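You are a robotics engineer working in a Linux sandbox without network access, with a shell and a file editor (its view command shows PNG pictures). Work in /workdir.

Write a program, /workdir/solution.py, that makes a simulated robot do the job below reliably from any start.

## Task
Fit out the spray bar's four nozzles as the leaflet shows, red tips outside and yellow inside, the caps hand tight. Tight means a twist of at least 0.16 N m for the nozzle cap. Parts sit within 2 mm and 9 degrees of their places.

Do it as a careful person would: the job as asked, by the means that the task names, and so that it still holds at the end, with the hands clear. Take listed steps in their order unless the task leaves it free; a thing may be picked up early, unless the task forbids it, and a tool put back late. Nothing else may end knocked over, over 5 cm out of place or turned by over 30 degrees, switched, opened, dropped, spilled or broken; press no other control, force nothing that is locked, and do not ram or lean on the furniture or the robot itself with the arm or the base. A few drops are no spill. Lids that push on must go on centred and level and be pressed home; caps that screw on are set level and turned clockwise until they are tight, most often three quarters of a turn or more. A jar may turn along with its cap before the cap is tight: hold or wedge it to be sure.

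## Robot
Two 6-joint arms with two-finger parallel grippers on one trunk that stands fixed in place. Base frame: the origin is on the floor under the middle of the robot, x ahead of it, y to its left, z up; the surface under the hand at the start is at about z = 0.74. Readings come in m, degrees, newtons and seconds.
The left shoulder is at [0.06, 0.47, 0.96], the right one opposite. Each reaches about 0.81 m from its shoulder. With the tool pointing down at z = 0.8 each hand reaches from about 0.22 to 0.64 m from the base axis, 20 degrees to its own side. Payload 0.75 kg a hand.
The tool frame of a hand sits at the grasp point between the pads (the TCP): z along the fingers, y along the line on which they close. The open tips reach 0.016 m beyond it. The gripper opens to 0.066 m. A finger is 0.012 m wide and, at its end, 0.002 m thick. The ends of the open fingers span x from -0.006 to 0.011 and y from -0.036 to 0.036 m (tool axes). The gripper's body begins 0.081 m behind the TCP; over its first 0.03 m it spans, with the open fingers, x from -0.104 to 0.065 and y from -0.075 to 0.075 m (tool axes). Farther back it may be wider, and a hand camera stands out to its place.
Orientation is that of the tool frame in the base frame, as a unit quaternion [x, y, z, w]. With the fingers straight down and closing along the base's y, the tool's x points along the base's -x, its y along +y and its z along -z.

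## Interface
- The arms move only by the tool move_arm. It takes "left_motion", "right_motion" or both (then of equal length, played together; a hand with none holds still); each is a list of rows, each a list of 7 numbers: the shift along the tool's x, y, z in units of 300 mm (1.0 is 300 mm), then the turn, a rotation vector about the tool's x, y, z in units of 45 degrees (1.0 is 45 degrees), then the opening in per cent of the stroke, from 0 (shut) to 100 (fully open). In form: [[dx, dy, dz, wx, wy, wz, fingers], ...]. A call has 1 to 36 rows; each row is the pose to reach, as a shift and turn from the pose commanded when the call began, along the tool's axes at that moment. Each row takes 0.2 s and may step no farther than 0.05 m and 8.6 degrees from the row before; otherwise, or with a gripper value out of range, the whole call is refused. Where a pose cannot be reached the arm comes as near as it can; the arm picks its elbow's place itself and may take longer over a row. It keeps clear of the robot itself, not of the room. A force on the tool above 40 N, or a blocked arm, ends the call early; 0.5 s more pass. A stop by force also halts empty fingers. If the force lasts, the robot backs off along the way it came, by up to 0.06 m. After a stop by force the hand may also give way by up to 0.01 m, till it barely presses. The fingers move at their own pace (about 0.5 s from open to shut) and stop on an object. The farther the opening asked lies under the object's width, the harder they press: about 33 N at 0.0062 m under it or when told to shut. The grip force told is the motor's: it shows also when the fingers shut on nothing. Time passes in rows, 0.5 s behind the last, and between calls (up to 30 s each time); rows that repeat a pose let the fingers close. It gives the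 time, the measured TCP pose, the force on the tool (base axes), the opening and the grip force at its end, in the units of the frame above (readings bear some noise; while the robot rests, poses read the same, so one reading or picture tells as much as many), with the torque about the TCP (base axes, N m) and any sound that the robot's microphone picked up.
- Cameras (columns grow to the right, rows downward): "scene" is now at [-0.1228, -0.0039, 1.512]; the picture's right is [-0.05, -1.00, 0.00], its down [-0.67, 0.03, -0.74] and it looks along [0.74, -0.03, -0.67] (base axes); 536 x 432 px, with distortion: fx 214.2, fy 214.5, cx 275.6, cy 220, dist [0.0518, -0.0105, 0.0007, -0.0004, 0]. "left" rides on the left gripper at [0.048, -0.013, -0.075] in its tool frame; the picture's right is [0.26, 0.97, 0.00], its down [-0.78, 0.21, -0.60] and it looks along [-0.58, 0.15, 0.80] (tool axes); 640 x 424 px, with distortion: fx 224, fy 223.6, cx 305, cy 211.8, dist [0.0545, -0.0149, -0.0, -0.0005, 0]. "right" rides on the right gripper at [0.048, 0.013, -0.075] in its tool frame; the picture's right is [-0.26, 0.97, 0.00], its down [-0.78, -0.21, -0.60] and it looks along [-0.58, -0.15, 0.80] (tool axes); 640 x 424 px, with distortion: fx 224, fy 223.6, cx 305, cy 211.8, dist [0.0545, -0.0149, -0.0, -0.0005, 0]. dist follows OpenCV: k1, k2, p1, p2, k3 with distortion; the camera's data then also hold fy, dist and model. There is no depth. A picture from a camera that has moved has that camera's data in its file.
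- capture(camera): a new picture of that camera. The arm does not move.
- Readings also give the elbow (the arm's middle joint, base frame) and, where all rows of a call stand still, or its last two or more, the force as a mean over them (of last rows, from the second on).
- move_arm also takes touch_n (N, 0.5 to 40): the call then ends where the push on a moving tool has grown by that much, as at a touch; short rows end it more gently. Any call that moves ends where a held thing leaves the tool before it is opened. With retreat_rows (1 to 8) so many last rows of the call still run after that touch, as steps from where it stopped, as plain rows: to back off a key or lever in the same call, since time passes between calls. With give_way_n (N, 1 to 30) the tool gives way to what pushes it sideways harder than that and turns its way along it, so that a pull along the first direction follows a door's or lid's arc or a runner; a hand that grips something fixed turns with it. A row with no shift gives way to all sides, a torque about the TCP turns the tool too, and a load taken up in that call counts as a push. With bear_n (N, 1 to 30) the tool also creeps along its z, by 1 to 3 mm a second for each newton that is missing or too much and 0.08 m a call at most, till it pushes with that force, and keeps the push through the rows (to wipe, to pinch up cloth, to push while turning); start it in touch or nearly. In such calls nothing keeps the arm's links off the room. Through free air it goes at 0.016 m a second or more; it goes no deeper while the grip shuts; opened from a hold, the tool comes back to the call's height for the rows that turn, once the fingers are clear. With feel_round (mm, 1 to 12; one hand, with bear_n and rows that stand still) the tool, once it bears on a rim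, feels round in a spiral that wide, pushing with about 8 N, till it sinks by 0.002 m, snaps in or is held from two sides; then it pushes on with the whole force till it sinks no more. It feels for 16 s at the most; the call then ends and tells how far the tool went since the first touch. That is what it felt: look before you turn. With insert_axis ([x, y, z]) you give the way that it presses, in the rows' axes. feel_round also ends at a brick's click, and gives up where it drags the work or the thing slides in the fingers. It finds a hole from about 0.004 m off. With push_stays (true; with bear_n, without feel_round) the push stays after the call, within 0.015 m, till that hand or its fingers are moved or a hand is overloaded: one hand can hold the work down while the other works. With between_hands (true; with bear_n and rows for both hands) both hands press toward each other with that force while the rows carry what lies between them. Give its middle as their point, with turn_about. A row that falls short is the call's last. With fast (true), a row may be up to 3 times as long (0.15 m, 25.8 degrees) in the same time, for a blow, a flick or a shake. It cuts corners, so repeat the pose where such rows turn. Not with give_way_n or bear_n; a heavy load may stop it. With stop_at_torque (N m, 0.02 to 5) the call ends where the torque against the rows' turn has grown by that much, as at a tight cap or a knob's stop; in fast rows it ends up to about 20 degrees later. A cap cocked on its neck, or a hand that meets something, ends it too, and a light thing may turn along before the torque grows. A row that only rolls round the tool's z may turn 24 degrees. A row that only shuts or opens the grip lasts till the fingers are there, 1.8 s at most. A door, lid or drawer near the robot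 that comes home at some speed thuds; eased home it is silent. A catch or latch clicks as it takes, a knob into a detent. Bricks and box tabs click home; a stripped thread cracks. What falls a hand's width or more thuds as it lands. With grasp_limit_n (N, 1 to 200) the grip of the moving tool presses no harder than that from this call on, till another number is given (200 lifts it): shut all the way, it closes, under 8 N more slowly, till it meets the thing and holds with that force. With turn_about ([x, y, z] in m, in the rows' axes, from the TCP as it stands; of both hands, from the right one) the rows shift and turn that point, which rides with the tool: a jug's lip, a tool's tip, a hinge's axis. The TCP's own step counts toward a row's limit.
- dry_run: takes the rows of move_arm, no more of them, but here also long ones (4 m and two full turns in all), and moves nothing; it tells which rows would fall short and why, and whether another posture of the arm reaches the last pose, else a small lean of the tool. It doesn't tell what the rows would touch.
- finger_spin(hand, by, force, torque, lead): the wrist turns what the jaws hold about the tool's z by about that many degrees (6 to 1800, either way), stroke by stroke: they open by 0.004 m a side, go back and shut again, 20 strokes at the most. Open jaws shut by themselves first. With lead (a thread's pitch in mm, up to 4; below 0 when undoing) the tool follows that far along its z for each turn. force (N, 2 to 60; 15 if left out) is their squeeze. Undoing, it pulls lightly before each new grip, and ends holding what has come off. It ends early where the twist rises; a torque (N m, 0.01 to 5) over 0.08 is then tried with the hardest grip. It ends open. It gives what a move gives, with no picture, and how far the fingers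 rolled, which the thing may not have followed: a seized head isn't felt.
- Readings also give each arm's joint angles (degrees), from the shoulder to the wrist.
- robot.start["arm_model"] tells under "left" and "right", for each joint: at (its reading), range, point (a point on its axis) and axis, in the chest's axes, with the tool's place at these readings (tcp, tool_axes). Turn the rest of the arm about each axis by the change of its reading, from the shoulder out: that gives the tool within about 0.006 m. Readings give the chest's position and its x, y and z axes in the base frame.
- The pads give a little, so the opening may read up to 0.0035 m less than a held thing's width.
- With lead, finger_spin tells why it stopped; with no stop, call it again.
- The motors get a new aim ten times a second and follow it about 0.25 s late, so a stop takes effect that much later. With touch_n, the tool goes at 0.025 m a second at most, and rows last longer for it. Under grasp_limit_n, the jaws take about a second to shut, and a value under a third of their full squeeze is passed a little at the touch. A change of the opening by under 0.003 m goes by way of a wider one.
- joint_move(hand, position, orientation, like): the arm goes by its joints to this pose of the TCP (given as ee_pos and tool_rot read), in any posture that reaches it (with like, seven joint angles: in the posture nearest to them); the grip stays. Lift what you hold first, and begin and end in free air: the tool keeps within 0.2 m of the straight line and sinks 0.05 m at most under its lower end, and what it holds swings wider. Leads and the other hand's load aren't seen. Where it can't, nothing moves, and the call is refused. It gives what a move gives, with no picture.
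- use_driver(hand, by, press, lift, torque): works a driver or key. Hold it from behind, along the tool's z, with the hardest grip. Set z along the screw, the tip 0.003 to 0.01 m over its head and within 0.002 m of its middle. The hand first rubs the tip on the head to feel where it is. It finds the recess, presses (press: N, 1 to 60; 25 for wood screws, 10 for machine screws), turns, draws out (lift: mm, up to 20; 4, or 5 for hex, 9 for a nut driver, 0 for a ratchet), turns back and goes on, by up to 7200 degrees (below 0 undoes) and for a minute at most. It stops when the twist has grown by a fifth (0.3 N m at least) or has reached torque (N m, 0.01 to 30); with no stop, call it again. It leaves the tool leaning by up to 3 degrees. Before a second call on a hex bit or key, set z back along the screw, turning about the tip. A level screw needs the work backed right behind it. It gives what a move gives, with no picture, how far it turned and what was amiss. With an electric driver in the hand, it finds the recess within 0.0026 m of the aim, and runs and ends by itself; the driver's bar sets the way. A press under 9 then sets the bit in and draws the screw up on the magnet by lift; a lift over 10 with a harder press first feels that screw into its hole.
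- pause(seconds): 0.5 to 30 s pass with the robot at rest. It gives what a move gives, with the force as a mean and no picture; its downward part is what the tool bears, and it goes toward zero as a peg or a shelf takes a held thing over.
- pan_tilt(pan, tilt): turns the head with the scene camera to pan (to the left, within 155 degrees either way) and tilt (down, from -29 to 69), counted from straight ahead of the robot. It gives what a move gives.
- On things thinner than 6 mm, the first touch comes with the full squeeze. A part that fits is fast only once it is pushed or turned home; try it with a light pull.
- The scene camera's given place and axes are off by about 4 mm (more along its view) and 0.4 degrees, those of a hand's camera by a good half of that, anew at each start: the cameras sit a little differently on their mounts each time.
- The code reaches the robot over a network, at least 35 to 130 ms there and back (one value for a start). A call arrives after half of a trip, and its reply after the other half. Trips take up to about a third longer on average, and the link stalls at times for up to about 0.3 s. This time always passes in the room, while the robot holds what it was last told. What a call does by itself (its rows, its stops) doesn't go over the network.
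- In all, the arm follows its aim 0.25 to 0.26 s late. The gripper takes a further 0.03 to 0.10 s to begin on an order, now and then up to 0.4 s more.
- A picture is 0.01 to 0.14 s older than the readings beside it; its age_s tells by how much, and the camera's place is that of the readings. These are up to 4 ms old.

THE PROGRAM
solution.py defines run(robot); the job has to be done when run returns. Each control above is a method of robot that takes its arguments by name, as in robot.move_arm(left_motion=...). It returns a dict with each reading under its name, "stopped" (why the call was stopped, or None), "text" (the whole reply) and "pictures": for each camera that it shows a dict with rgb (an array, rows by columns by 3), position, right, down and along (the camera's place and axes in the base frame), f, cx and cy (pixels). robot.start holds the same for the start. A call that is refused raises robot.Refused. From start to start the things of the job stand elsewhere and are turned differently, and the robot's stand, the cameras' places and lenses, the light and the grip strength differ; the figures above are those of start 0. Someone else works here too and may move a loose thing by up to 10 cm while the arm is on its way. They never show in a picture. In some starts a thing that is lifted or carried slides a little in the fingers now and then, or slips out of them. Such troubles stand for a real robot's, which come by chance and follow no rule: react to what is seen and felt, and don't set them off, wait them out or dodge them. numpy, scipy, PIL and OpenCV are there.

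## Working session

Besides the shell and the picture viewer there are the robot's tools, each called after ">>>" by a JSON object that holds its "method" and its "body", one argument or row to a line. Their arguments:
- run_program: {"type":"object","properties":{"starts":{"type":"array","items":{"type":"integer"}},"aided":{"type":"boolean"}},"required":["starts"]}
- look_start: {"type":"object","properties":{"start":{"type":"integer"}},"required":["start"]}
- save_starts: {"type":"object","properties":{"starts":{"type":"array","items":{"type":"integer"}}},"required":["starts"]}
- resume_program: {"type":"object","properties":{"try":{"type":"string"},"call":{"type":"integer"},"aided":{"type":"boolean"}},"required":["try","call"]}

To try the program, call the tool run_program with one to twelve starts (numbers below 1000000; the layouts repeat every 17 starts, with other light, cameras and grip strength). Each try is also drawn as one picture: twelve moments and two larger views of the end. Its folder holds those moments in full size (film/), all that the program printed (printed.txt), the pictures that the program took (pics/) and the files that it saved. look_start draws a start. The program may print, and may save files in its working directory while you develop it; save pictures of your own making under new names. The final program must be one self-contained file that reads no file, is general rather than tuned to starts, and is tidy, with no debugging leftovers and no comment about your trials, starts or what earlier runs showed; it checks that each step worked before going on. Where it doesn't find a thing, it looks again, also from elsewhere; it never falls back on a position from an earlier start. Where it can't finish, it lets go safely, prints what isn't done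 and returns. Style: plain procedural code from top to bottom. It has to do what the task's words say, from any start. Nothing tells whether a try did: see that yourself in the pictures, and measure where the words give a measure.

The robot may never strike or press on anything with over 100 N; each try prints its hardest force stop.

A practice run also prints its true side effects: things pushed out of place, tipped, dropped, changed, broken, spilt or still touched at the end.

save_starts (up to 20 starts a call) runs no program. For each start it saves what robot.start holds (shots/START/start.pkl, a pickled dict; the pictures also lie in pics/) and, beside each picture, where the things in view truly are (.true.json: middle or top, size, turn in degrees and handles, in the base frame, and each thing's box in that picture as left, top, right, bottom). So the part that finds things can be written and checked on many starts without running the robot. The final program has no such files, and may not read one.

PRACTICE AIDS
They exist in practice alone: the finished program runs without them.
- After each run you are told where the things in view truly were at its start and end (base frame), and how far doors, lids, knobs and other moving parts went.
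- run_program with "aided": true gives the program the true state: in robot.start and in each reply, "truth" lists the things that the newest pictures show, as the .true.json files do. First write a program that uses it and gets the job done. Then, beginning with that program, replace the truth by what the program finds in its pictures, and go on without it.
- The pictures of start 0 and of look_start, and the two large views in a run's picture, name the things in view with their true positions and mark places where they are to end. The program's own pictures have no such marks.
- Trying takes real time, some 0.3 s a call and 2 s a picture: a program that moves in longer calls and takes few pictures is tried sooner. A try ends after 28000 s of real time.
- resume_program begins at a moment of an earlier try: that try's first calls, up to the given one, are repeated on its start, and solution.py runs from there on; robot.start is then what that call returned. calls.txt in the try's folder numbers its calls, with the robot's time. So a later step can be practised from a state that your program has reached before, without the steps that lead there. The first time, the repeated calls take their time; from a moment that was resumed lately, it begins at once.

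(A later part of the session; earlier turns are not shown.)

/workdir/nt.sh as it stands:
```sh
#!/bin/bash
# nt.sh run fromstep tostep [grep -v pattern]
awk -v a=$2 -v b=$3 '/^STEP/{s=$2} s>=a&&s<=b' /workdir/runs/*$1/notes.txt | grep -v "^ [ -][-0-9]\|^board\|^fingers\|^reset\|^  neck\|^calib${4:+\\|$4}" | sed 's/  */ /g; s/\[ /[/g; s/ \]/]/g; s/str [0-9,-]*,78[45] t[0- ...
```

>>> {"method": "run_program", "body": {
  "starts": [68,69,70,71,72,73,76,78,83,84],
  "aided": true
}}

```text
start 68: the program ran to its end; ended at 3639 s after 1882 calls; force stops 0; side effects: none; picture: runs/034_start68/film.png
truly, at the start (base frame, m): nozzle strainer middle [0.416, 0.444, 0.752], turned -18.0 degrees; swirl core middle [0.458, 0.193, 0.758], turned 150.0 degrees; red spray tip middle [0.397, -0.113, 0.761], turned -97.0 degrees; nozzle strainer middle [0.42, 0.11, 0.766], turned 74.0 degrees; swirl core middle [0.49, 0.435, 0.747], turned -2.0 degrees; yellow spray tip middle [0.297, -0.193, 0.748], turned 110.0 degrees; nozzle strainer middle [0.329, 0.267, 0.766], turned -161.0 degrees; swirl core middle [0.494, 0.381, 0.758], turned 179.0 degrees; yellow spray tip middle [0.325, -0.128, 0.761], turned -101.0 degrees; nozzle strainer middle [0.285, 0.319, 0.752], turned 78.0 degrees; red spray tip middle [0.49, 0.13, 0.761], turned 161.0 degrees; nozzle cap middle [0.494, -0.171, 0.763], turned 151.0 degrees; nozzle cap middle [0.374, 0.235, 0.763], turned 128.0 degrees; nozzle cap middle [0.494, -0.106, 0.763], turned 25.0 degrees; nozzle cap middle [0.356, -0.239, 0.749], turned 157.0 degrees; blue spray tip middle [0.44, -0.134, 0.761], turned -90.0 degrees
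truly, at the end (base frame, m): red spray tip middle [0.53, -0.024, 0.811], turned -58.0 degrees; yellow spray tip middle [0.53, 0.066, 0.811], turned -121.0 degrees; yellow spray tip middle [0.53, 0.156, 0.811], turned -63.0 degrees; red spray tip middle [0.53, 0.246, 0.811], turned 88.0 degrees; nozzle cap middle [0.531, 0.066, 0.803], turned -130.0 degrees; nozzle cap middle [0.531, 0.246, 0.803], turned -22.0 degrees; nozzle cap middle [0.531, 0.156, 0.803], turned -72.0 degrees; nozzle cap middle [0.361, -0.16, 0.763], turned -48.0 degrees; service kit box left front ear middle [0.376, -0.48, 0.741], turned to -0.0 degrees (shut 90.0, open 0.0); service kit box inner wall middle [0.325, -0.6, 0.741], turned to -0.0 degrees (shut 90.0, open 0.0); service kit box wall top middle [0.351, -0.6, 0.741], turned to -0.0 degrees (shut 90.0, open 0.0); service kit box front wall middle [0.378, -0.6, 0.741], turned to -0.0 degrees (shut 90.0, open 0.0); spark plug packet middle [0.43, -0.375, 0.75], turned -6.0 degrees; service kit box left side middle [0.463, -0.48, 0.741], turned to 0.0 degrees (shut 90.0, open 0.0); service kit box middle [0.463, -0.6, 0.741], turned -90.0 degrees; service kit box left back ear middle [0.548, -0.48, 0.741], turned to 0.0 degrees (shut 90.0, open 0.0)
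truly, parts that move: service kit box left front ear turns from 90 (shut) to 0 (open) degrees: -0 at the start, -0 to -0 on the way, -0 at the end; service kit box inner wall turns from 90 (shut) to 0 (open) degrees: -0 at the start, -0 to -0 on the way, -0 at the end; service kit box wall top turns from 90 (shut) to 0 (open) degrees: -0 at the start, -0 to -0 on the way, -0 at the end; service kit box front wall turns from 90 (shut) to 0 (open) degrees: -0 at the start, -0 to -0 on the way, -0 at the end; service kit box left side turns from 90 (shut) to 0 (open) degrees: 0 at the start, 0 to 0 on the way, 0 at the end; service kit box left back ear turns from 90 (shut) to 0 (open) degrees: 0 at the start, 0 to 0 on the way, 0 at the end; service kit box left lid wing turns from 90 (shut) to 0 (open) degrees: 0 at the start, 0 to 0 on the way, 0 at the end; service kit box back wall turns from 90 (shut) to 0 (open) degrees: -0 at the start, -0 to -0 on the way, -0 at the end
Looking again, as the bar is not where it was.
Looking again, as the robot reports: stopped in row 24 (left hand): the held thing left the tool; the commanded pose is now the measured one.
Not done: the cap of nozzle 3 from the left.
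Not done: the cap of nozzle 4 from the left.

start 69: the program ran to its end; ended at 2062 s after 997 calls; force stops 0; side effects: none; picture: runs/034_start69/film.png
truly, at the start (base frame, m): nozzle strainer middle [0.434, -0.001, 0.766], turned 14.0 degrees; swirl core middle [0.366, -0.222, 0.758], turned -47.0 degrees; red spray tip middle [0.34, -0.02, 0.761], turned -149.0 degrees; nozzle strainer middle [0.31, 0.162, 0.766], turned 49.0 degrees; swirl core middle [0.414, 0.238, 0.758], turned -151.0 degrees; yellow spray tip middle [0.324, -0.344, 0.761], turned -37.0 degrees; nozzle strainer middle [0.365, 0.049, 0.766], turned -90.0 degrees; swirl core middle [0.445, -0.152, 0.758], turned 135.0 degrees; yellow spray tip middle [0.483, 0.076, 0.761], turned 2.0 degrees; nozzle strainer middle [0.479, 0.015, 0.766], turned -99.0 degrees; swirl core middle [0.314, 0.021, 0.758], turned 7.0 degrees; red spray tip middle [0.398, -0.276, 0.761], turned -86.0 degrees; nozzle cap middle [0.386, -0.059, 0.763], turned 132.0 degrees; nozzle cap middle [0.377, -0.131, 0.763], turned 100.0 degrees; nozzle cap middle [0.507, -0.382, 0.749], turned 143.0 degrees; nozzle cap middle [0.294, -0.14, 0.757], turned 40.0 degrees
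truly, at the end (base frame, m): nozzle cap middle [0.53, 0.095, 0.803], turned 69.0 degrees; nozzle cap middle [0.53, 0.005, 0.803], turned 129.0 degrees; nozzle cap middle [0.53, -0.175, 0.803], turned 106.0 degrees; nozzle cap middle [0.53, -0.085, 0.803], turned 50.0 degrees; spark plug packet middle [0.43, -0.525, 0.75], turned -6.0 degrees; service kit box left front ear middle [0.376, -0.63, 0.741], turned to -0.0 degrees (shut 90.0, open 0.0); service kit box left side middle [0.464, -0.63, 0.741], turned to 0.0 degrees (shut 90.0, open 0.0); blue spray tip middle [0.44, -0.283, 0.761], turned -90.0 degrees; fuel filter packet middle [0.55, -0.525, 0.75], turned -85.0 degrees; service kit box left back ear middle [0.548, -0.63, 0.741], turned to 0.0 degrees (shut 90.0, open 0.0); service kit box wall top middle [0.351, -0.75, 0.741], turned to -0.0 degrees (shut 90.0, open 0.0); service kit box inner wall middle [0.325, -0.75, 0.741], turned to -0.0 degrees (shut 90.0, open 0.0); service kit box front wall middle [0.378, -0.75, 0.741], turned to -0.0 degrees (shut 90.0, open 0.0); service kit box middle [0.464, -0.75, 0.741], turned -90.0 degrees; service kit box left lid wing middle [0.632, -0.641, 0.741], turned to 0.0 degrees (shut 90.0, open 0.0); service kit box back wall middle [0.549, -0.75, 0.741], turned to -0.0 degrees (shut 90.0, open 0.0)
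truly, parts that move: service kit box left front ear turns from 90 (shut) to 0 (open) degrees: -0 at the start, -0 to -0 on the way, -0 at the end; service kit box left side turns from 90 (shut) to 0 (open) degrees: 0 at the start, 0 to 0 on the way, 0 at the end; service kit box left back ear turns from 90 (shut) to 0 (open) degrees: 0 at the start, 0 to 0 on the way, 0 at the end; service kit box wall top turns from 90 (shut) to 0 (open) degrees: -0 at the start, -0 to -0 on the way, -0 at the end; service kit box inner wall turns from 90 (shut) to 0 (open) degrees: -0 at the start, -0 to -0 on the way, -0 at the end; service kit box front wall turns from 90 (shut) to 0 (open) degrees: -0 at the start, -0 to -0 on the way, -0 at the end; service kit box left lid wing turns from 90 (shut) to 0 (open) degrees: 0 at the start, 0 to 0 on the way, 0 at the end; service kit box back wall turns from 90 (shut) to 0 (open) degrees: -0 at the start, -0 to -0 on the way, -0 at the end
Looking again, as the bar is not where it was.
Looking again, as the bar is not where it was.
All four nozzles are fitted out, and their caps are tight.

start 70: the program ran to its end; ended at 2139 s after 1046 calls; force stops 0; side effects: none; picture: runs/034_start70/film.png
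truly, at the start (base frame, m): nozzle strainer middle [0.386, 0.069, 0.766], turned -115.0 degrees; swirl core middle [0.445, 0.143, 0.758], turned -147.0 degrees; red spray tip middle [0.486, 0.185, 0.761], turned -174.0 degrees; nozzle strainer middle [0.334, 0.21, 0.752], turned -7.0 degrees; swirl core middle [0.525, 0.249, 0.758], turned 103.0 degrees; yellow spray tip middle [0.485, -0.135, 0.761], turned 20.0 degrees; nozzle strainer middle [0.395, 0.338, 0.752], turned 166.0 degrees; swirl core middle [0.371, 0.176, 0.758], turned -99.0 degrees; yellow spray tip middle [0.395, 0.021, 0.761], turned 104.0 degrees; nozzle strainer middle [0.472, 0.286, 0.766], turned 47.0 degrees; red spray tip middle [0.333, -0.308, 0.747], turned 45.0 degrees; nozzle cap middle [0.546, -0.333, 0.749], turned -96.0 degrees; nozzle cap middle [0.534, -0.108, 0.763], turned 104.0 degrees; nozzle cap middle [0.49, -0.358, 0.749], turned 54.0 degrees; nozzle cap middle [0.545, -0.244, 0.763], turned 168.0 degrees; blue spray tip middle [0.49, -0.05, 0.761], turned -90.0 degrees
truly, at the end (base frame, m): yellow spray tip middle [0.58, -0.034, 0.811], turned -29.0 degrees; yellow spray tip middle [0.58, 0.056, 0.811], turned 147.0 degrees; nozzle cap middle [0.58, -0.034, 0.803], turned -175.0 degrees; nozzle cap middle [0.58, 0.146, 0.803], turned 61.0 degrees; nozzle cap middle [0.58, -0.124, 0.803], turned 151.0 degrees; nozzle cap middle [0.58, 0.056, 0.803], turned -150.0 degrees; service kit box left front ear middle [0.426, -0.58, 0.741], turned to -0.0 degrees (shut 90.0, open 0.0); spark plug packet middle [0.48, -0.475, 0.75], turned -6.0 degrees; service kit box left side middle [0.513, -0.58, 0.741], turned to 0.0 degrees (shut 90.0, open 0.0); service kit box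 inner wall middle [0.375, -0.7, 0.741], turned to -0.0 degrees (shut 90.0, open 0.0); service kit box wall top middle [0.401, -0.7, 0.741], turned to -0.0 degrees (shut 90.0, open 0.0); service kit box front wall middle [0.428, -0.7, 0.741], turned to -0.0 degrees (shut 90.0, open 0.0); fuel filter packet middle [0.6, -0.475, 0.75], turned -85.0 degrees; blue spray tip middle [0.49, -0.234, 0.761], turned -90.0 degrees; service kit box middle [0.513, -0.7, 0.741], turned -90.0 degrees; service kit box left back ear middle [0.598, -0.58, 0.741], turned to 0.0 degrees (shut 90.0, open 0.0)
truly, parts that move: service kit box left front ear turns from 90 (shut) to 0 (open) degrees: -0 at the start, -0 to -0 on the way, -0 at the end; service kit box left side turns from 90 (shut) to 0 (open) degrees: 0 at the start, 0 to 0 on the way, 0 at the end; service kit box inner wall turns from 90 (shut) to 0 (open) degrees: -0 at the start, -0 to -0 on the way, -0 at the end; service kit box wall top turns from 90 (shut) to 0 (open) degrees: -0 at the start, -0 to -0 on the way, -0 at the end; service kit box front wall turns from 90 (shut) to 0 (open) degrees: -0 at the start, -0 to -0 on the way, -0 at the end; service kit box left back ear turns from 90 (shut) to 0 (open) degrees: 0 at the start, 0 to 0 on the way, 0 at the end; service kit box left lid wing turns from 90 (shut) to 0 (open) degrees: 0 at the start, 0 to 0 on the way, 0 at the end
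Looking again, as a strainer is not where it was.
All four nozzles are fitted out, and their caps are tight.

start 71: the program ran to its end; ended at 2484 s after 1172 calls; force stops 0; side effects: none; picture: runs/034_start71/film.png
truly, at the start (base frame, m): nozzle strainer middle [0.453, 0.103, 0.766], turned -117.0 degrees; swirl core middle [0.423, 0.233, 0.758], turned -99.0 degrees; nozzle strainer middle [0.54, 0.0, 0.766], turned 73.0 degrees; swirl core middle [0.542, 0.082, 0.758], turned 36.0 degrees; yellow spray tip middle [0.528, -0.171, 0.761], turned 46.0 degrees; nozzle strainer middle [0.389, -0.021, 0.766], turned 21.0 degrees; swirl core middle [0.436, 0.047, 0.758], turned -103.0 degrees; yellow spray tip middle [0.475, 0.026, 0.761], turned -167.0 degrees; nozzle strainer middle [0.439, 0.298, 0.766], turned 146.0 degrees; swirl core middle [0.529, 0.281, 0.758], turned 97.0 degrees; red spray tip middle [0.346, -0.223, 0.748], turned 107.0 degrees; nozzle cap middle [0.405, -0.36, 0.749], turned -107.0 degrees; nozzle cap middle [0.465, -0.326, 0.749], turned -9.0 degrees; nozzle cap middle [0.51, -0.117, 0.763], turned 22.0 degrees; nozzle cap middle [0.549, -0.359, 0.749], turned 138.0 degrees; spray bar board middle [0.505, 0.01, 0.752], turned -90.0 degrees
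truly, at the end (base frame, m): yellow spray tip middle [0.58, -0.034, 0.811], turned 0.0 degrees; yellow spray tip middle [0.58, 0.056, 0.811], turned 178.0 degrees; nozzle cap middle [0.58, -0.125, 0.803], turned 93.0 degrees; nozzle cap middle [0.58, 0.055, 0.803], turned 166.0 degrees; nozzle cap middle [0.58, 0.145, 0.803], turned 79.0 degrees; nozzle cap middle [0.58, -0.035, 0.803], turned 132.0 degrees; spark plug packet middle [0.48, -0.475, 0.75], turned -6.0 degrees; service kit box left front ear middle [0.426, -0.58, 0.741], turned to -0.0 degrees (shut 90.0, open 0.0); service kit box left side middle [0.513, -0.58, 0.741], turned to 0.0 degrees (shut 90.0, open 0.0); service kit box inner wall middle [0.375, -0.7, 0.741], turned to -0.0 degrees (shut 90.0, open 0.0); service kit box wall top middle [0.401, -0.7, 0.741], turned to -0.0 degrees (shut 90.0, open 0.0); service kit box front wall middle [0.428, -0.7, 0.741], turned to -0.0 degrees (shut 90.0, open 0.0); fuel filter packet middle [0.6, -0.475, 0.75], turned -85.0 degrees; blue spray tip middle [0.49, -0.234, 0.761], turned -90.0 degrees; service kit box left back ear middle [0.598, -0.58, 0.741], turned to 0.0 degrees (shut 90.0, open 0.0); service kit box middle [0.513, -0.7, 0.741], turned -90.0 degrees
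truly, parts that move: service kit box left front ear turns from 90 (shut) to 0 (open) degrees: -0 at the start, -0 to -0 on the way, -0 at the end; service kit box left side turns from 90 (shut) to 0 (open) degrees: 0 at the start, 0 to 0 on the way, 0 at the end; service kit box inner wall turns from 90 (shut) to 0 (open) degrees: -0 at the start, -0 to -0 on the way, -0 at the end; service kit box left back ear turns from 90 (shut) to 0 (open) degrees: 0 at the start, 0 to 0 on the way, 0 at the end; service kit box front wall turns from 90 (shut) to 0 (open) degrees: -0 at the start, -0 to -0 on the way, -0 at the end; service kit box wall top turns from 90 (shut) to 0 (open) degrees: -0 at the start, -0 to -0 on the way, -0 at the end; service kit box left lid wing turns from 90 (shut) to 0 (open) degrees: 0 at the start, 0 to 0 on the way, 0 at the end; service kit box back wall turns from 90 (shut) to 0 (open) degrees: -0 at the start, -0 to -0 on the way, -0 at the end
Looking again, as a core is not where it was.
Looking again, as the fingers missed a core.
Looking again, as the fingers did not get down to a core.
All four nozzles are fitted out, and their caps are tight.

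start 72: the program ran to its end; ended at 1864 s after 882 calls; force stops 0; side effects: none; picture: runs/034_start72/film.png
truly, at the start (base frame, m): nozzle strainer middle [0.306, -0.089, 0.766], turned -142.0 degrees; swirl core middle [0.345, 0.064, 0.758], turned 93.0 degrees; red spray tip middle [0.431, -0.32, 0.748], turned -47.0 degrees; nozzle strainer middle [0.481, 0.364, 0.766], turned -127.0 degrees; swirl core middle [0.442, 0.349, 0.758], turned -67.0 degrees; yellow spray tip middle [0.421, -0.031, 0.761], turned -51.0 degrees; nozzle strainer middle [0.481, -0.067, 0.766], turned -111.0 degrees; swirl core middle [0.346, 0.406, 0.744], turned -118.0 degrees; yellow spray tip middle [0.323, 0.109, 0.761], turned -95.0 degrees; nozzle strainer middle [0.272, 0.227, 0.746], turned 84.0 degrees; swirl core middle [0.322, 0.322, 0.758], turned -109.0 degrees; red spray tip middle [0.483, -0.291, 0.748], turned 23.0 degrees; nozzle cap middle [0.35, -0.279, 0.756], turned 157.0 degrees; nozzle cap middle [0.417, 0.118, 0.763], turned -95.0 degrees; nozzle cap middle [0.343, 0.004, 0.763], turned -3.0 degrees; nozzle cap middle [0.392, -0.175, 0.763], turned -56.0 degrees
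truly, at the end (base frame, m): red spray tip middle [0.529, -0.075, 0.811], turned 149.0 degrees; yellow spray tip middle [0.529, 0.015, 0.811], turned -29.0 degrees; yellow spray tip middle [0.53, 0.105, 0.811], turned 120.0 degrees; nozzle cap middle [0.53, -0.075, 0.803], turned -132.0 degrees; nozzle cap middle [0.53, 0.195, 0.803], turned -5.0 degrees; nozzle cap middle [0.53, 0.105, 0.803], turned -37.0 degrees; nozzle cap middle [0.53, 0.015, 0.803], turned 66.0 degrees; service kit box left front ear middle [0.376, -0.53, 0.741], turned to -0.0 degrees (shut 90.0, open 0.0); spark plug packet middle [0.43, -0.425, 0.75], turned -6.0 degrees; service kit box left side middle [0.463, -0.53, 0.741], turned to 0.0 degrees (shut 90.0, open 0.0); service kit box inner wall middle [0.325, -0.65, 0.741], turned to -0.0 degrees (shut 90.0, open 0.0); service kit box wall top middle [0.351, -0.65, 0.741], turned to -0.0 degrees (shut 90.0, open 0.0); service kit box front wall middle [0.378, -0.65, 0.741], turned to -0.0 degrees (shut 90.0, open 0.0); service kit box middle [0.463, -0.65, 0.741], turned -90.0 degrees; fuel filter packet middle [0.55, -0.425, 0.75], turned -85.0 degrees; service kit box left back ear middle [0.548, -0.53, 0.741], turned to 0.0 degrees (shut 90.0, open 0.0)
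truly, parts that move: service kit box left front ear turns from 90 (shut) to 0 (open) degrees: -0 at the start, -0 to -0 on the way, -0 at the end; service kit box left side turns from 90 (shut) to 0 (open) degrees: 0 at the start, 0 to 0 on the way, 0 at the end; service kit box inner wall turns from 90 (shut) to 0 (open) degrees: -0 at the start, -0 to -0 on the way, -0 at the end; service kit box wall top turns from 90 (shut) to 0 (open) degrees: -0 at the start, -0 to -0 on the way, -0 at the end; service kit box front wall turns from 90 (shut) to 0 (open) degrees: -0 at the start, -0 to -0 on the way, -0 at the end; service kit box left back ear turns from 90 (shut) to 0 (open) degrees: 0 at the start, 0 to 0 on the way, 0 at the end; service kit box left lid wing turns from 90 (shut) to 0 (open) degrees: 0 at the start, 0 to 0 on the way, 0 at the end
All four nozzles are fitted out, and their caps are tight.

start 73: the program ran to its end; ended at 1902 s after 910 calls; force stops 0; side effects: none; picture: runs/034_start73/film.png
truly, at the start (base frame, m): nozzle strainer middle [0.579, 0.273, 0.766], turned -114.0 degrees; swirl core middle [0.544, -0.199, 0.758], turned 69.0 degrees; swirl core middle [0.478, -0.181, 0.758], turned 17.0 degrees; nozzle strainer middle [0.521, 0.318, 0.766], turned -140.0 degrees; swirl core middle [0.371, 0.178, 0.758], turned -43.0 degrees; yellow spray tip middle [0.415, -0.308, 0.761], turned 70.0 degrees; nozzle strainer middle [0.335, 0.121, 0.752], turned -95.0 degrees; swirl core middle [0.347, 0.089, 0.747], turned 30.0 degrees; red spray tip middle [0.41, 0.02, 0.761], turned 7.0 degrees; nozzle cap middle [0.398, 0.082, 0.763], turned 120.0 degrees; nozzle cap middle [0.51, 0.179, 0.763],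 turned 157.0 degrees; nozzle cap middle [0.332, -0.253, 0.755], turned -83.0 degrees; nozzle cap middle [0.468, -0.344, 0.749], turned 36.0 degrees; blue spray tip middle [0.49, -0.05, 0.761], turned -90.0 degrees; spray bar board middle [0.505, 0.01, 0.752], turned -90.0 degrees; blue spray tip middle [0.49, -0.234, 0.761], turned -90.0 degrees
truly, at the end (base frame, m): red spray tip middle [0.58, 0.146, 0.811], turned -94.0 degrees; yellow spray tip middle [0.58, 0.056, 0.811], turned 63.0 degrees; yellow spray tip middle [0.581, -0.034, 0.811], turned -150.0 degrees; nozzle cap middle [0.58, 0.056, 0.803], turned 160.0 degrees; nozzle cap middle [0.58, 0.146, 0.803], turned 151.0 degrees; nozzle cap middle [0.58, -0.034, 0.803], turned -99.0 degrees; nozzle cap middle [0.58, -0.124, 0.803], turned 26.0 degrees; spark plug packet middle [0.48, -0.475, 0.75], turned -6.0 degrees; service kit box left front ear middle [0.426, -0.58, 0.741], turned to -0.0 degrees (shut 90.0, open 0.0); service kit box left side middle [0.513, -0.58, 0.741], turned to 0.0 degrees (shut 90.0, open 0.0); service kit box inner wall middle [0.375, -0.7, 0.741], turned to -0.0 degrees (shut 90.0, open 0.0); service kit box wall top middle [0.401, -0.7, 0.741], turned to -0.0 degrees (shut 90.0, open 0.0); service kit box front wall middle [0.428, -0.7, 0.741], turned to -0.0 degrees (shut 90.0, open 0.0); fuel filter packet middle [0.6, -0.475, 0.75], turned -85.0 degrees; blue spray tip middle [0.49, -0.234, 0.761], turned -90.0 degrees; service kit box left back ear middle [0.598, -0.58, 0.741], turned to 0.0 degrees (shut 90.0, open 0.0)
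truly, parts that move: service kit box left front ear turns from 90 (shut) to 0 (open) degrees: -0 at the start, -0 to -0 on the way, -0 at the end; service kit box left side turns from 90 (shut) to 0 (open) degrees: 0 at the start, 0 to 0 on the way, 0 at the end; service kit box inner wall turns from 90 (shut) to 0 (open) degrees: -0 at the start, -0 to -0 on the way, -0 at the end; service kit box left back ear turns from 90 (shut) to 0 (open) degrees: 0 at the start, 0 to 0 on the way, 0 at the end; service kit box left lid wing turns from 90 (shut) to 0 (open) degrees: 0 at the start, 0 to 0 on the way, 0 at the end; service kit box wall top turns from 90 (shut) to 0 (open) degrees: -0 at the start, -0 to -0 on the way, -0 at the end; service kit box front wall turns from 90 (shut) to 0 (open) degrees: -0 at the start, -0 to -0 on the way, -0 at the end
All four nozzles are fitted out, and their caps are tight.

start 76: the program ran to its end; ended at 1823 s after 874 calls; force stops 0; side effects: none; picture: runs/034_start76/film.png
truly, at the start (base frame, m): nozzle strainer middle [0.407, 0.243, 0.766], turned -29.0 degrees; swirl core middle [0.293, 0.014, 0.744], turned -111.0 degrees; red spray tip middle [0.531, -0.34, 0.761], turned 84.0 degrees; nozzle strainer middle [0.316, 0.193, 0.766], turned -152.0 degrees; swirl core middle [0.507, 0.139, 0.758], turned -91.0 degrees; yellow spray tip middle [0.393, -0.078, 0.761], turned -73.0 degrees; nozzle strainer middle [0.479, -0.163, 0.766], turned 103.0 degrees; swirl core middle [0.429, 0.072, 0.758], turned 39.0 degrees; yellow spray tip middle [0.288, -0.21, 0.748], turned -19.0 degrees; nozzle strainer middle [0.461, 0.285, 0.752], turned -143.0 degrees; swirl core middle [0.505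, 0.216, 0.758], turned 165.0 degrees; red spray tip middle [0.328, -0.237, 0.761], turned 33.0 degrees; nozzle cap middle [0.356, -0.398, 0.749], turned 41.0 degrees; nozzle cap middle [0.281, -0.093, 0.755], turned 87.0 degrees; nozzle cap middle [0.369, -0.033, 0.763], turned 143.0 degrees; nozzle cap middle [0.335, -0.316, 0.763], turned 178.0 degrees
truly, at the end (base frame, m): yellow spray tip middle [0.53, 0.005, 0.811], turned -122.0 degrees; yellow spray tip middle [0.529, -0.085, 0.811], turned -177.0 degrees; nozzle cap middle [0.53, -0.175, 0.803], turned 159.0 degrees; nozzle cap middle [0.53, 0.005, 0.803], turned 77.0 degrees; nozzle cap middle [0.53, 0.095, 0.803], turned 48.0 degrees; nozzle cap middle [0.53, -0.085, 0.803], turned -27.0 degrees; spark plug packet middle [0.43, -0.525, 0.75], turned -6.0 degrees; service kit box left front ear middle [0.376, -0.63, 0.741], turned to -0.0 degrees (shut 90.0, open 0.0); service kit box left side middle [0.464, -0.63, 0.741], turned to 0.0 degrees (shut 90.0, open 0.0); blue spray tip middle [0.44, -0.284, 0.761], turned -90.0 degrees; fuel filter packet middle [0.55, -0.525, 0.75], turned -85.0 degrees; service kit box left back ear middle [0.548, -0.63, 0.741], turned to 0.0 degrees (shut 90.0, open 0.0); service kit box inner wall middle [0.325, -0.75, 0.741], turned to -0.0 degrees (shut 90.0, open 0.0); service kit box wall top middle [0.351, -0.75, 0.741], turned to -0.0 degrees (shut 90.0, open 0.0); service kit box front wall middle [0.378, -0.75, 0.741], turned to -0.0 degrees (shut 90.0, open 0.0); service kit box middle [0.464, -0.75, 0.741], turned -90.0 degrees
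truly, parts that move: service kit box left front ear turns from 90 (shut) to 0 (open) degrees: -0 at the start, -0 to -0 on the way, -0 at the end; service kit box left side turns from 90 (shut) to 0 (open) degrees: 0 at the start, 0 to 0 on the way, 0 at the end; service kit box left back ear turns from 90 (shut) to 0 (open) degrees: 0 at the start, 0 to 0 on the way, 0 at the end; service kit box inner wall turns from 90 (shut) to 0 (open) degrees: -0 at the start, -0 to -0 on the way, -0 at the end; service kit box wall top turns from 90 (shut) to 0 (open) degrees: -0 at the start, -0 to -0 on the way, -0 at the end; service kit box front wall turns from 90 (shut) to 0 (open) degrees: -0 at the start, -0 to -0 on the way, -0 at the end
All four nozzles are fitted out, and their caps are tight.

start 78: the program ran to its end; ended at 2002 s after 920 calls; force stops 0; side effects: none; picture: runs/034_start78/film.png
truly, at the start (base frame, m): nozzle strainer middle [0.467, 0.398, 0.746], turned 130.0 degrees; swirl core middle [0.412, 0.187, 0.758], turned 51.0 degrees; red spray tip middle [0.37, 0.095, 0.761], turned -121.0 degrees; nozzle strainer middle [0.34, 0.241, 0.766], turned -163.0 degrees; swirl core middle [0.478, -0.017, 0.758], turned 126.0 degrees; yellow spray tip middle [0.382, 0.015, 0.761], turned -47.0 degrees; nozzle strainer middle [0.316, 0.001, 0.766], turned -42.0 degrees; swirl core middle [0.507, 0.254, 0.758], turned 38.0 degrees; yellow spray tip middle [0.37, -0.175, 0.761], turned -46.0 degrees; nozzle strainer middle [0.277, 0.156, 0.746], turned -49.0 degrees; swirl core middle [0.489, 0.149, 0.758], turned 161.0 degrees; nozzle cap middle [0.318, -0.279, 0.749], turned -54.0 degrees; nozzle cap middle [0.405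, -0.096, 0.763], turned -70.0 degrees; nozzle cap middle [0.294, 0.095, 0.757], turned -25.0 degrees; nozzle cap middle [0.308, -0.129, 0.763], turned -34.0 degrees; blue spray tip middle [0.44, 0.0, 0.761], turned -90.0 degrees
truly, at the end (base frame, m): yellow spray tip middle [0.529, 0.015, 0.811], turned 92.0 degrees; red spray tip middle [0.53, -0.076, 0.811], turned -1.0 degrees; nozzle cap middle [0.53, -0.075, 0.803], turned 109.0 degrees; nozzle cap middle [0.53, 0.105, 0.803], turned -27.0 degrees; nozzle cap middle [0.53, 0.195, 0.803], turned 79.0 degrees; nozzle cap middle [0.53, 0.015, 0.803], turned 147.0 degrees; service kit box left front ear middle [0.376, -0.53, 0.741], turned to -0.0 degrees (shut 90.0, open 0.0); spark plug packet middle [0.43, -0.425, 0.75], turned -6.0 degrees; service kit box left side middle [0.463, -0.53, 0.741], turned to 0.0 degrees (shut 90.0, open 0.0); service kit box wall top middle [0.351, -0.65, 0.741], turned to -0.0 degrees (shut 90.0, open 0.0); service kit box inner wall middle [0.325, -0.65, 0.741], turned to -0.0 degrees (shut 90.0, open 0.0); service kit box front wall middle [0.378, -0.65, 0.741], turned to -0.0 degrees (shut 90.0, open 0.0); fuel filter packet middle [0.55, -0.425, 0.75], turned -85.0 degrees; service kit box middle [0.463, -0.65, 0.741], turned -90.0 degrees; service kit box left back ear middle [0.548, -0.53, 0.741], turned to 0.0 degrees (shut 90.0, open 0.0); service kit box back wall middle [0.549, -0.65, 0.741], turned to -0.0 degrees (shut 90.0, open 0.0)
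truly, parts that move: service kit box left front ear turns from 90 (shut) to 0 (open) degrees: -0 at the start, -0 to -0 on the way, -0 at the end; service kit box left side turns from 90 (shut) to 0 (open) degrees: 0 at the start, 0 to 0 on the way, 0 at the end; service kit box inner wall turns from 90 (shut) to 0 (open) degrees: -0 at the start, -0 to -0 on the way, -0 at the end; service kit box wall top turns from 90 (shut) to 0 (open) degrees: -0 at the start, -0 to -0 on the way, -0 at the end; service kit box front wall turns from 90 (shut) to 0 (open) degrees: -0 at the start, -0 to -0 on the way, -0 at the end; service kit box left back ear turns from 90 (shut) to 0 (open) degrees: 0 at the start, 0 to 0 on the way, 0 at the end; service kit box back wall turns from 90 (shut) to 0 (open) degrees: -0 at the start, -0 to -0 on the way, -0 at the end
All four nozzles are fitted out, and their caps are tight.

start 83: the program ran to its end; ended at 1925 s after 914 calls; force stops 0; side effects: none; picture: runs/034_start83/film.png
truly, at the start (base frame, m): nozzle strainer middle [0.409, 0.276, 0.766], turned 98.0 degrees; swirl core middle [0.482, -0.086, 0.758], turned 171.0 degrees; red spray tip middle [0.423, 0.144, 0.761], turned -37.0 degrees; nozzle strainer middle [0.481, 0.298, 0.752], turned 120.0 degrees; swirl core middle [0.3, 0.034, 0.747], turned -87.0 degrees; yellow spray tip middle [0.286, -0.167, 0.748], turned 60.0 degrees; nozzle strainer middle [0.332, 0.254, 0.766], turned 92.0 degrees; swirl core middle [0.402, -0.135, 0.758], turned 51.0 degrees; yellow spray tip middle [0.325, 0.083, 0.761], turned 83.0 degrees; nozzle strainer middle [0.45, 0.238, 0.766], turned 39.0 degrees; swirl core middle [0.378, 0.067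, 0.758], turned -45.0 degrees; red spray tip middle [0.309, -0.113, 0.761], turned 9.0 degrees; nozzle cap middle [0.466, -0.039, 0.763], turned 177.0 degrees; nozzle cap middle [0.359, -0.221, 0.763], turned -23.0 degrees; nozzle cap middle [0.293, -0.24, 0.756], turned -110.0 degrees; nozzle cap middle [0.483, -0.41, 0.749], turned 89.0 degrees
truly, at the end (base frame, m): yellow spray tip middle [0.53, -0.084, 0.811], turned -121.0 degrees; yellow spray tip middle [0.53, 0.006, 0.811], turned 23.0 degrees; nozzle cap middle [0.53, 0.096, 0.803], turned 132.0 degrees; nozzle cap middle [0.53, 0.006, 0.803], turned 142.0 degrees; nozzle cap middle [0.53, -0.084, 0.803], turned 170.0 degrees; nozzle cap middle [0.53, -0.174, 0.803], turned -131.0 degrees; spark plug packet middle [0.43, -0.525, 0.75], turned -6.0 degrees; service kit box left front ear middle [0.376, -0.63, 0.741], turned to -0.0 degrees (shut 90.0, open 0.0); service kit box left side middle [0.463, -0.63, 0.741], turned to 0.0 degrees (shut 90.0, open 0.0); blue spray tip middle [0.44, -0.283, 0.761], turned -90.0 degrees; fuel filter packet middle [0.55, -0.525, 0.75], turned -85.0 degrees; service kit box left back ear middle [0.548, -0.63, 0.741], turned to 0.0 degrees (shut 90.0, open 0.0); service kit box inner wall middle [0.325, -0.75, 0.741], turned to -0.0 degrees (shut 90.0, open 0.0); service kit box wall top middle [0.351, -0.75, 0.741], turned to -0.0 degrees (shut 90.0, open 0.0); service kit box front wall middle [0.378, -0.75, 0.741], turned to -0.0 degrees (shut 90.0, open 0.0); service kit box middle [0.463, -0.75, 0.741], turned -90.0 degrees
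truly, parts that move: service kit box left front ear turns from 90 (shut) to 0 (open) degrees: -0 at the start, -0 to -0 on the way, -0 at the end; service kit box left side turns from 90 (shut) to 0 (open) degrees: 0 at the start, 0 to 0 on the way, 0 at the end; service kit box left back ear turns from 90 (shut) to 0 (open) degrees: 0 at the start, 0 to 0 on the way, 0 at the end; service kit box inner wall turns from 90 (shut) to 0 (open) degrees: -0 at the start, -0 to -0 on the way, -0 at the end; service kit box wall top turns from 90 (shut) to 0 (open) degrees: -0 at the start, -0 to -0 on the way, -0 at the end; service kit box front wall turns from 90 (shut) to 0 (open) degrees: -0 at the start, -0 to -0 on the way, -0 at the end
All four nozzles are fitted out, and their caps are tight.

start 84: the program ran to its end; ended at 2182 s after 1023 calls; force stops 0; side effects: none; picture: runs/034_start84/film.png
truly, at the start (base frame, m): nozzle strainer middle [0.403, -0.222, 0.766], turned -172.0 degrees; swirl core middle [0.443, 0.003, 0.758], turned -54.0 degrees; red spray tip middle [0.562, -0.371, 0.748], turned -171.0 degrees; nozzle strainer middle [0.512, -0.009, 0.766], turned -2.0 degrees; swirl core middle [0.347, 0.079, 0.747], turned -29.0 degrees; yellow spray tip middle [0.441, -0.322, 0.761], turned -172.0 degrees; nozzle strainer middle [0.337, -0.045, 0.752], turned -52.0 degrees; swirl core middle [0.553, 0.245, 0.758], turned 14.0 degrees; yellow spray tip middle [0.525, 0.039, 0.761], turned 141.0 degrees; nozzle strainer middle [0.427, 0.206, 0.766], turned -132.0 degrees; swirl core middle [0.381, 0.263, 0.758], turned -18.0 degrees; red spray tip middle [0.588, -0.249, 0.761], turned 97.0 degrees; nozzle cap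 middle [0.471, -0.416, 0.749], turned 124.0 degrees; nozzle cap middle [0.466, 0.131, 0.763], turned -127.0 degrees; nozzle cap middle [0.394, 0.041, 0.763], turned 35.0 degrees; nozzle cap middle [0.472, -0.057, 0.763], turned -169.0 degrees
truly, at the end (base frame, m): yellow spray tip middle [0.58, 0.005, 0.811], turned 89.0 degrees; nozzle cap middle [0.58, -0.175, 0.803], turned -176.0 degrees; nozzle cap middle [0.58, 0.095, 0.803], turned -29.0 degrees; nozzle cap middle [0.58, 0.005, 0.803], turned -39.0 degrees; nozzle cap middle [0.58, -0.085, 0.803], turned -103.0 degrees; spark plug packet middle [0.48, -0.525, 0.75], turned -6.0 degrees; service kit box left front ear middle [0.426, -0.63, 0.741], turned to -0.0 degrees (shut 90.0, open 0.0); blue spray tip middle [0.49, -0.284, 0.761], turned -90.0 degrees; service kit box left side middle [0.514, -0.63, 0.741], turned to 0.0 degrees (shut 90.0, open 0.0); fuel filter packet middle [0.6, -0.525, 0.75], turned -85.0 degrees; service kit box inner wall middle [0.375, -0.75, 0.741], turned to -0.0 degrees (shut 90.0, open 0.0); service kit box wall top middle [0.401, -0.75, 0.741], turned to -0.0 degrees (shut 90.0, open 0.0); service kit box front wall middle [0.428, -0.75, 0.741], turned to -0.0 degrees (shut 90.0, open 0.0); service kit box left back ear middle [0.598, -0.63, 0.741], turned to 0.0 degrees (shut 90.0, open 0.0); service kit box middle [0.514, -0.75, 0.741], turned -90.0 degrees; service kit box back wall middle [0.599, -0.75, 0.741], turned to -0.0 degrees (shut 90.0, open 0.0)
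truly, parts that move: service kit box left front ear turns from 90 (shut) to 0 (open) degrees: -0 at the start, -0 to -0 on the way, -0 at the end; service kit box left side turns from 90 (shut) to 0 (open) degrees: 0 at the start, 0 to 0 on the way, 0 at the end; service kit box inner wall turns from 90 (shut) to 0 (open) degrees: -0 at the start, -0 to -0 on the way, -0 at the end; service kit box left back ear turns from 90 (shut) to 0 (open) degrees: 0 at the start, 0 to 0 on the way, 0 at the end; service kit box left lid wing turns from 90 (shut) to 0 (open) degrees: 0 at the start, 0 to 0 on the way, 0 at the end; service kit box wall top turns from 90 (shut) to 0 (open) degrees: -0 at the start, -0 to -0 on the way, -0 at the end; service kit box front wall turns from 90 (shut) to 0 (open) degrees: -0 at the start, -0 to -0 on the way, -0 at the end; service kit box back wall turns from 90 (shut) to 0 (open) degrees: -0 at the start, -0 to -0 on the way, -0 at the end
Looking again, as a strainer is not where it was.
All four nozzles are fitted out, and their caps are tight.
```

```bash
cd /workdir; ./nt.sh 034_start68 14 14 "   top\|in hand\|refit" | head -70
```

```text
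STEP 14 cap 2 call 828 time 1656.6
 direct 11.7
 pick right cap [345 37 0] err [0.7 -0.2 0.2] 2 T:cap 494,-171,763 t0
 closed 29.4
 down cap 0 [0.6 0.9 -9.6] left 0.3 238 T:yel 531,65,811 t0;cap 530,65,808 t0
 open 239 T:yel 530,65,811 t0;cap 530,65,808 t0
 on neck 240 cap 0.3 [-0.2 -0.0 -0.5] other 0.3 [-0.6 -0.0 1.5] 4.2 T:yel 530,65,811 t0;cap 530,65,808 t0
 direct 11.7
 pick right cap [270 37 0] err [-1.0 -0.7 -0.9] 2 T:cap 356,-239,749 t0
 closed 29.7
 down cap 0 [6.6 -1.2 7.2] left 17.2 246 T:yel 531,65,811 t0;cap 530,66,808 t0;cap 533,70,826 t2
 down cap 1.0 [7.7 -1.0 6.2] left 16.2 247 T:yel 531,65,811 t0;cap 530,66,808 t0;cap 533,70,826 t6
 down cap 1.8 [7.9 -1.5 5.3] left 15.3 248 T:yel 530,65,811 t0;cap 530,65,808 t0;cap 533,70,826 t7
 down cap 0 [4.3 -5.0 5.6] left 15.6 251 T:yel 533,65,812 t3;cap 533,65,809 t3;cap 534,64,827 t3
 down cap 1.0 [5.2 -5.7 5.6] left 15.6 252 T:yel 534,65,812 t4;cap 533,65,809 t4;cap 535,64,827 t4
 down cap 1.8 [5.3 -5.0 5.1] left 15.1 253 T:yel 534,65,812 t3;cap 533,66,809 t3;cap 535,64,827 t3
 down cap 0 [5.5 -2.0 6.2] left 16.2 256 T:yel 531,65,811 t0;cap 530,66,808 t0;cap 533,68,826 t2
 down cap 1.0 [6.2 -2.4 5.8] left 15.8 257 T:yel 530,65,811 t0;cap 530,66,808 t0;cap 534,69,826 t2
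 down cap 1.8 [6.5 -3.5 5.8] left 15.8 258 T:yel 530,65,811 t0;cap 530,65,808 t0;cap 535,69,826 t2
 set down [356.3 -159.8 763.] tilt 7.0 gap -1.0 [0.2 0.6 -0.9]
 on neck 260 cap 0.4 [-0.3 -0.0 0.0] other 0.4 [-0.7 -0.0 1.5] 2.9 T:yel 530,65,811 t0;cap 530,65,808 t0
 direct 11.7
 pick right cap [345 37 0] err [0.2 -0.7 0.3] 2 T:cap 361,-162,763 t0
 closed 30.0
 down cap 0 [6.0 -2.5 3.7] left 13.7 266 T:yel 532,66,811 t1;cap 531,66,808 t1;cap 532,66,826 t1
 down cap 1.0 [6.1 -2.6 3.7] left 13.7 267 T:yel 532,66,811 t1;cap 531,66,808 t1;cap 532,66,826 t1
 down cap 1.8 [6.3 -2.6 3.3] left 13.3 268 T:yel 532,66,811 t1;cap 531,66,808 t1;cap 532,66,826 t1
 down cap 0 [5.6 -1.1 5.8] left 15.8 271 T:yel 530,66,811 t0;cap 531,66,808 t0;cap 532,69,826 t0
 down cap 1.0 [7.0 -1.3 5.6] left 15.6 272 T:yel 530,66,811 t0;cap 531,66,808 t0;cap 533,70,826 t0
 down cap 1.8 [7.7 -1.6 5.7] left 15.7 273 T:yel 530,66,811 t0;cap 531,66,808 t0;cap 534,71,826 t0
 down cap 0 [6.2 -1.0 5.8] left 15.8 276 T:yel 530,66,811 t0;cap 531,66,808 t0;cap 533,69,826 t1
 down cap 1.0 [7.5 -1.7 5.7] left 15.7 277 T:yel 530,66,811 t0;cap 531,66,808 t0;cap 534,70,826 t0
 down cap 1.8 [6.9 -1.9 5.8] left 15.8 278 T:yel 530,65,811 t0;cap 530,65,808 t0;cap 534,69,826 t1
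 set down [356.0 -161.3 763.] tilt 3.7 gap -0.7 [0.7 0.6 0.7]
 on neck 280 cap 0.4 [0.0 -0.1 0.] other 0.4 [-0.5 -0.3 1.1] 5.1 T:yel 530,65,811 t0;cap 530,65,808 t0
 direct 11.7
 pick right cap [345 37 0] err [0.6 -0.2 -0.0] 2 T:cap 360,-161,763 t0
 closed 30.0
 down cap 0 [6.6 -1.8 7.5] left 17.5 286 T:yel 530,66,811 t0;cap 531,66,808 t0;cap 534,69,826 t0
 down cap 1.0 [7.4 -2.0 6.7] left 16.7 287 T:yel 531,66,811 t1;cap 531,66,808 t1;cap 535,69,826 t1
 down cap 1.8 [7.1 -1.5 5.6] left 15.6 288 T:yel 530,65,811 t0;cap 530,65,808 t0;cap 534,69,826 t0
 down cap 0 [5.4 -1.2 6.5] left 16.5 291 T:yel 530,65,811 t0;cap 530,65,808 t0;cap 534,68,826 t1
 down cap 1.0 [7.1 -1.7 6.] left 16.0 292 T:yel 530,65,811 t0;cap 530,65,808 t0;cap 535,69,826 t0
 down cap 1.8 [7.0 -1.9 5.6] left 15.6 293 T:yel 530,65,811 t0;cap 530,65,808 t0;cap 535,69,826 t0
 down cap 0 [5.8 -1.7 5.5] left 15.5 296 T:yel 531,66,811 t0;cap 531,66,808 t0;cap 533,67,826 t0
 down cap 1.0 [6.0 -1.7 5.2] left 15.2 297 T:yel 531,66,811 t0;cap 531,66,808 t0;cap 533,67,826 t0
 down cap 1.8 [6.8 -1.6 5.1] left 15.1 298 T:yel 531,66,811 t0;cap 531,66,808 t0;cap 533,68,826 t1
 set down [356.7 -160.9 763.] tilt 3.6 gap -0.6 [0.0 0.3 0.5]
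 on neck 300 cap 0.4 [-0.0 -0.2 -0.2] other 0.4 [-0.1 -0.2 1.1] 2.9 T:yel 530,65,811 t0;cap 530,65,808 t0
 direct 11.7
 pick right cap [345 37 0] err [-0.0 -1.0 -0.1] 2 T:cap 361,-162,763 t0
 closed 30.0
 down cap 0 [5.1 -4.1 6.9] left 16.9 306 T:yel 533,66,812 t3;cap 533,66,809 t3;cap 535,67,826 t3
 down cap 1.0 [6.0 -2.4 4.6] left 14.6 307 T:yel 532,66,812 t2;cap 532,66,808 t2;cap 534,67,826 t2
 down cap 1.8 [6.2 -0.7 2.3] left 12.3 308 T:yel 531,66,811 t0;cap 531,66,808 t0;cap 532,68,826 t1
 down cap 0 [5.5 -1.5 5.7] left 15.7 311 T:yel 530,66,811 t0;cap 530,65,808 t0;cap 533,69,826 t0
 down cap 1.0 [6.7 -2.0 5.6] left 15.6 312 T:yel 530,66,811 t0;cap 530,65,808 t0;cap 534,70,826 t0
 down cap 1.8 [7.2 -2.2 5.4] left 15.4 313 T:yel 530,66,811 t0;cap 530,65,808 t0;cap 534,70,826 t0
 down cap 0 [5.2 -0.9 6.1] left 16.1 316 T:yel 530,66,811 t0;cap 530,65,808 t0;cap 532,69,826 t1
 down cap 1.0 [6.8 -1.4 5.9] left 15.9 317 T:yel 530,66,811 t0;cap 530,65,808 t0;cap 533,70,826 t0
 down cap 1.8 [6.7 -2.6 5.9] left 15.9 318 T:yel 530,65,811 t0;cap 530,65,808 t0;cap 534,69,826 t1
 set down [357.8 -159.6 763.] tilt 5.6 gap -1.0 [-1.1 -0.0 -0.6]
 on neck 320 cap 0.4 [-0.1 -0.2 -0.5] other 0.4 [-0.3 -0.5 0.7] 2.5 T:yel 530,65,811 t0;cap 530,65,808 t0
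 direct 11.7
 pick right cap [345 37 0] err [-0.3 -0.1 -0.2] 2 T:cap 362,-160,763 t0
 closed 30.0
 down cap 0 [4.6 -4.3 7.7] left 17.7 326 T:yel 533,66,812 t3;cap 533,66,808 t3;cap 535,66,826 t3
 down cap 1.0 [5.6 -5.0 7.2] left 17.2 327 T:yel 534,66,812 t4;cap 534,66,809 t4;cap 536,66,826 t4
 down cap 1.8 [6.2 -4.4 4.3] left 14.3 328 T:yel 534,66,812 t4;cap 533,66,809 t4;cap 536,66,826 t4
 down cap 0 [4.5 -3.1 5.4] left 15.4 331 T:yel 533,66,812 t2;cap 532,66,808 t2;cap 534,66,826 t2
```

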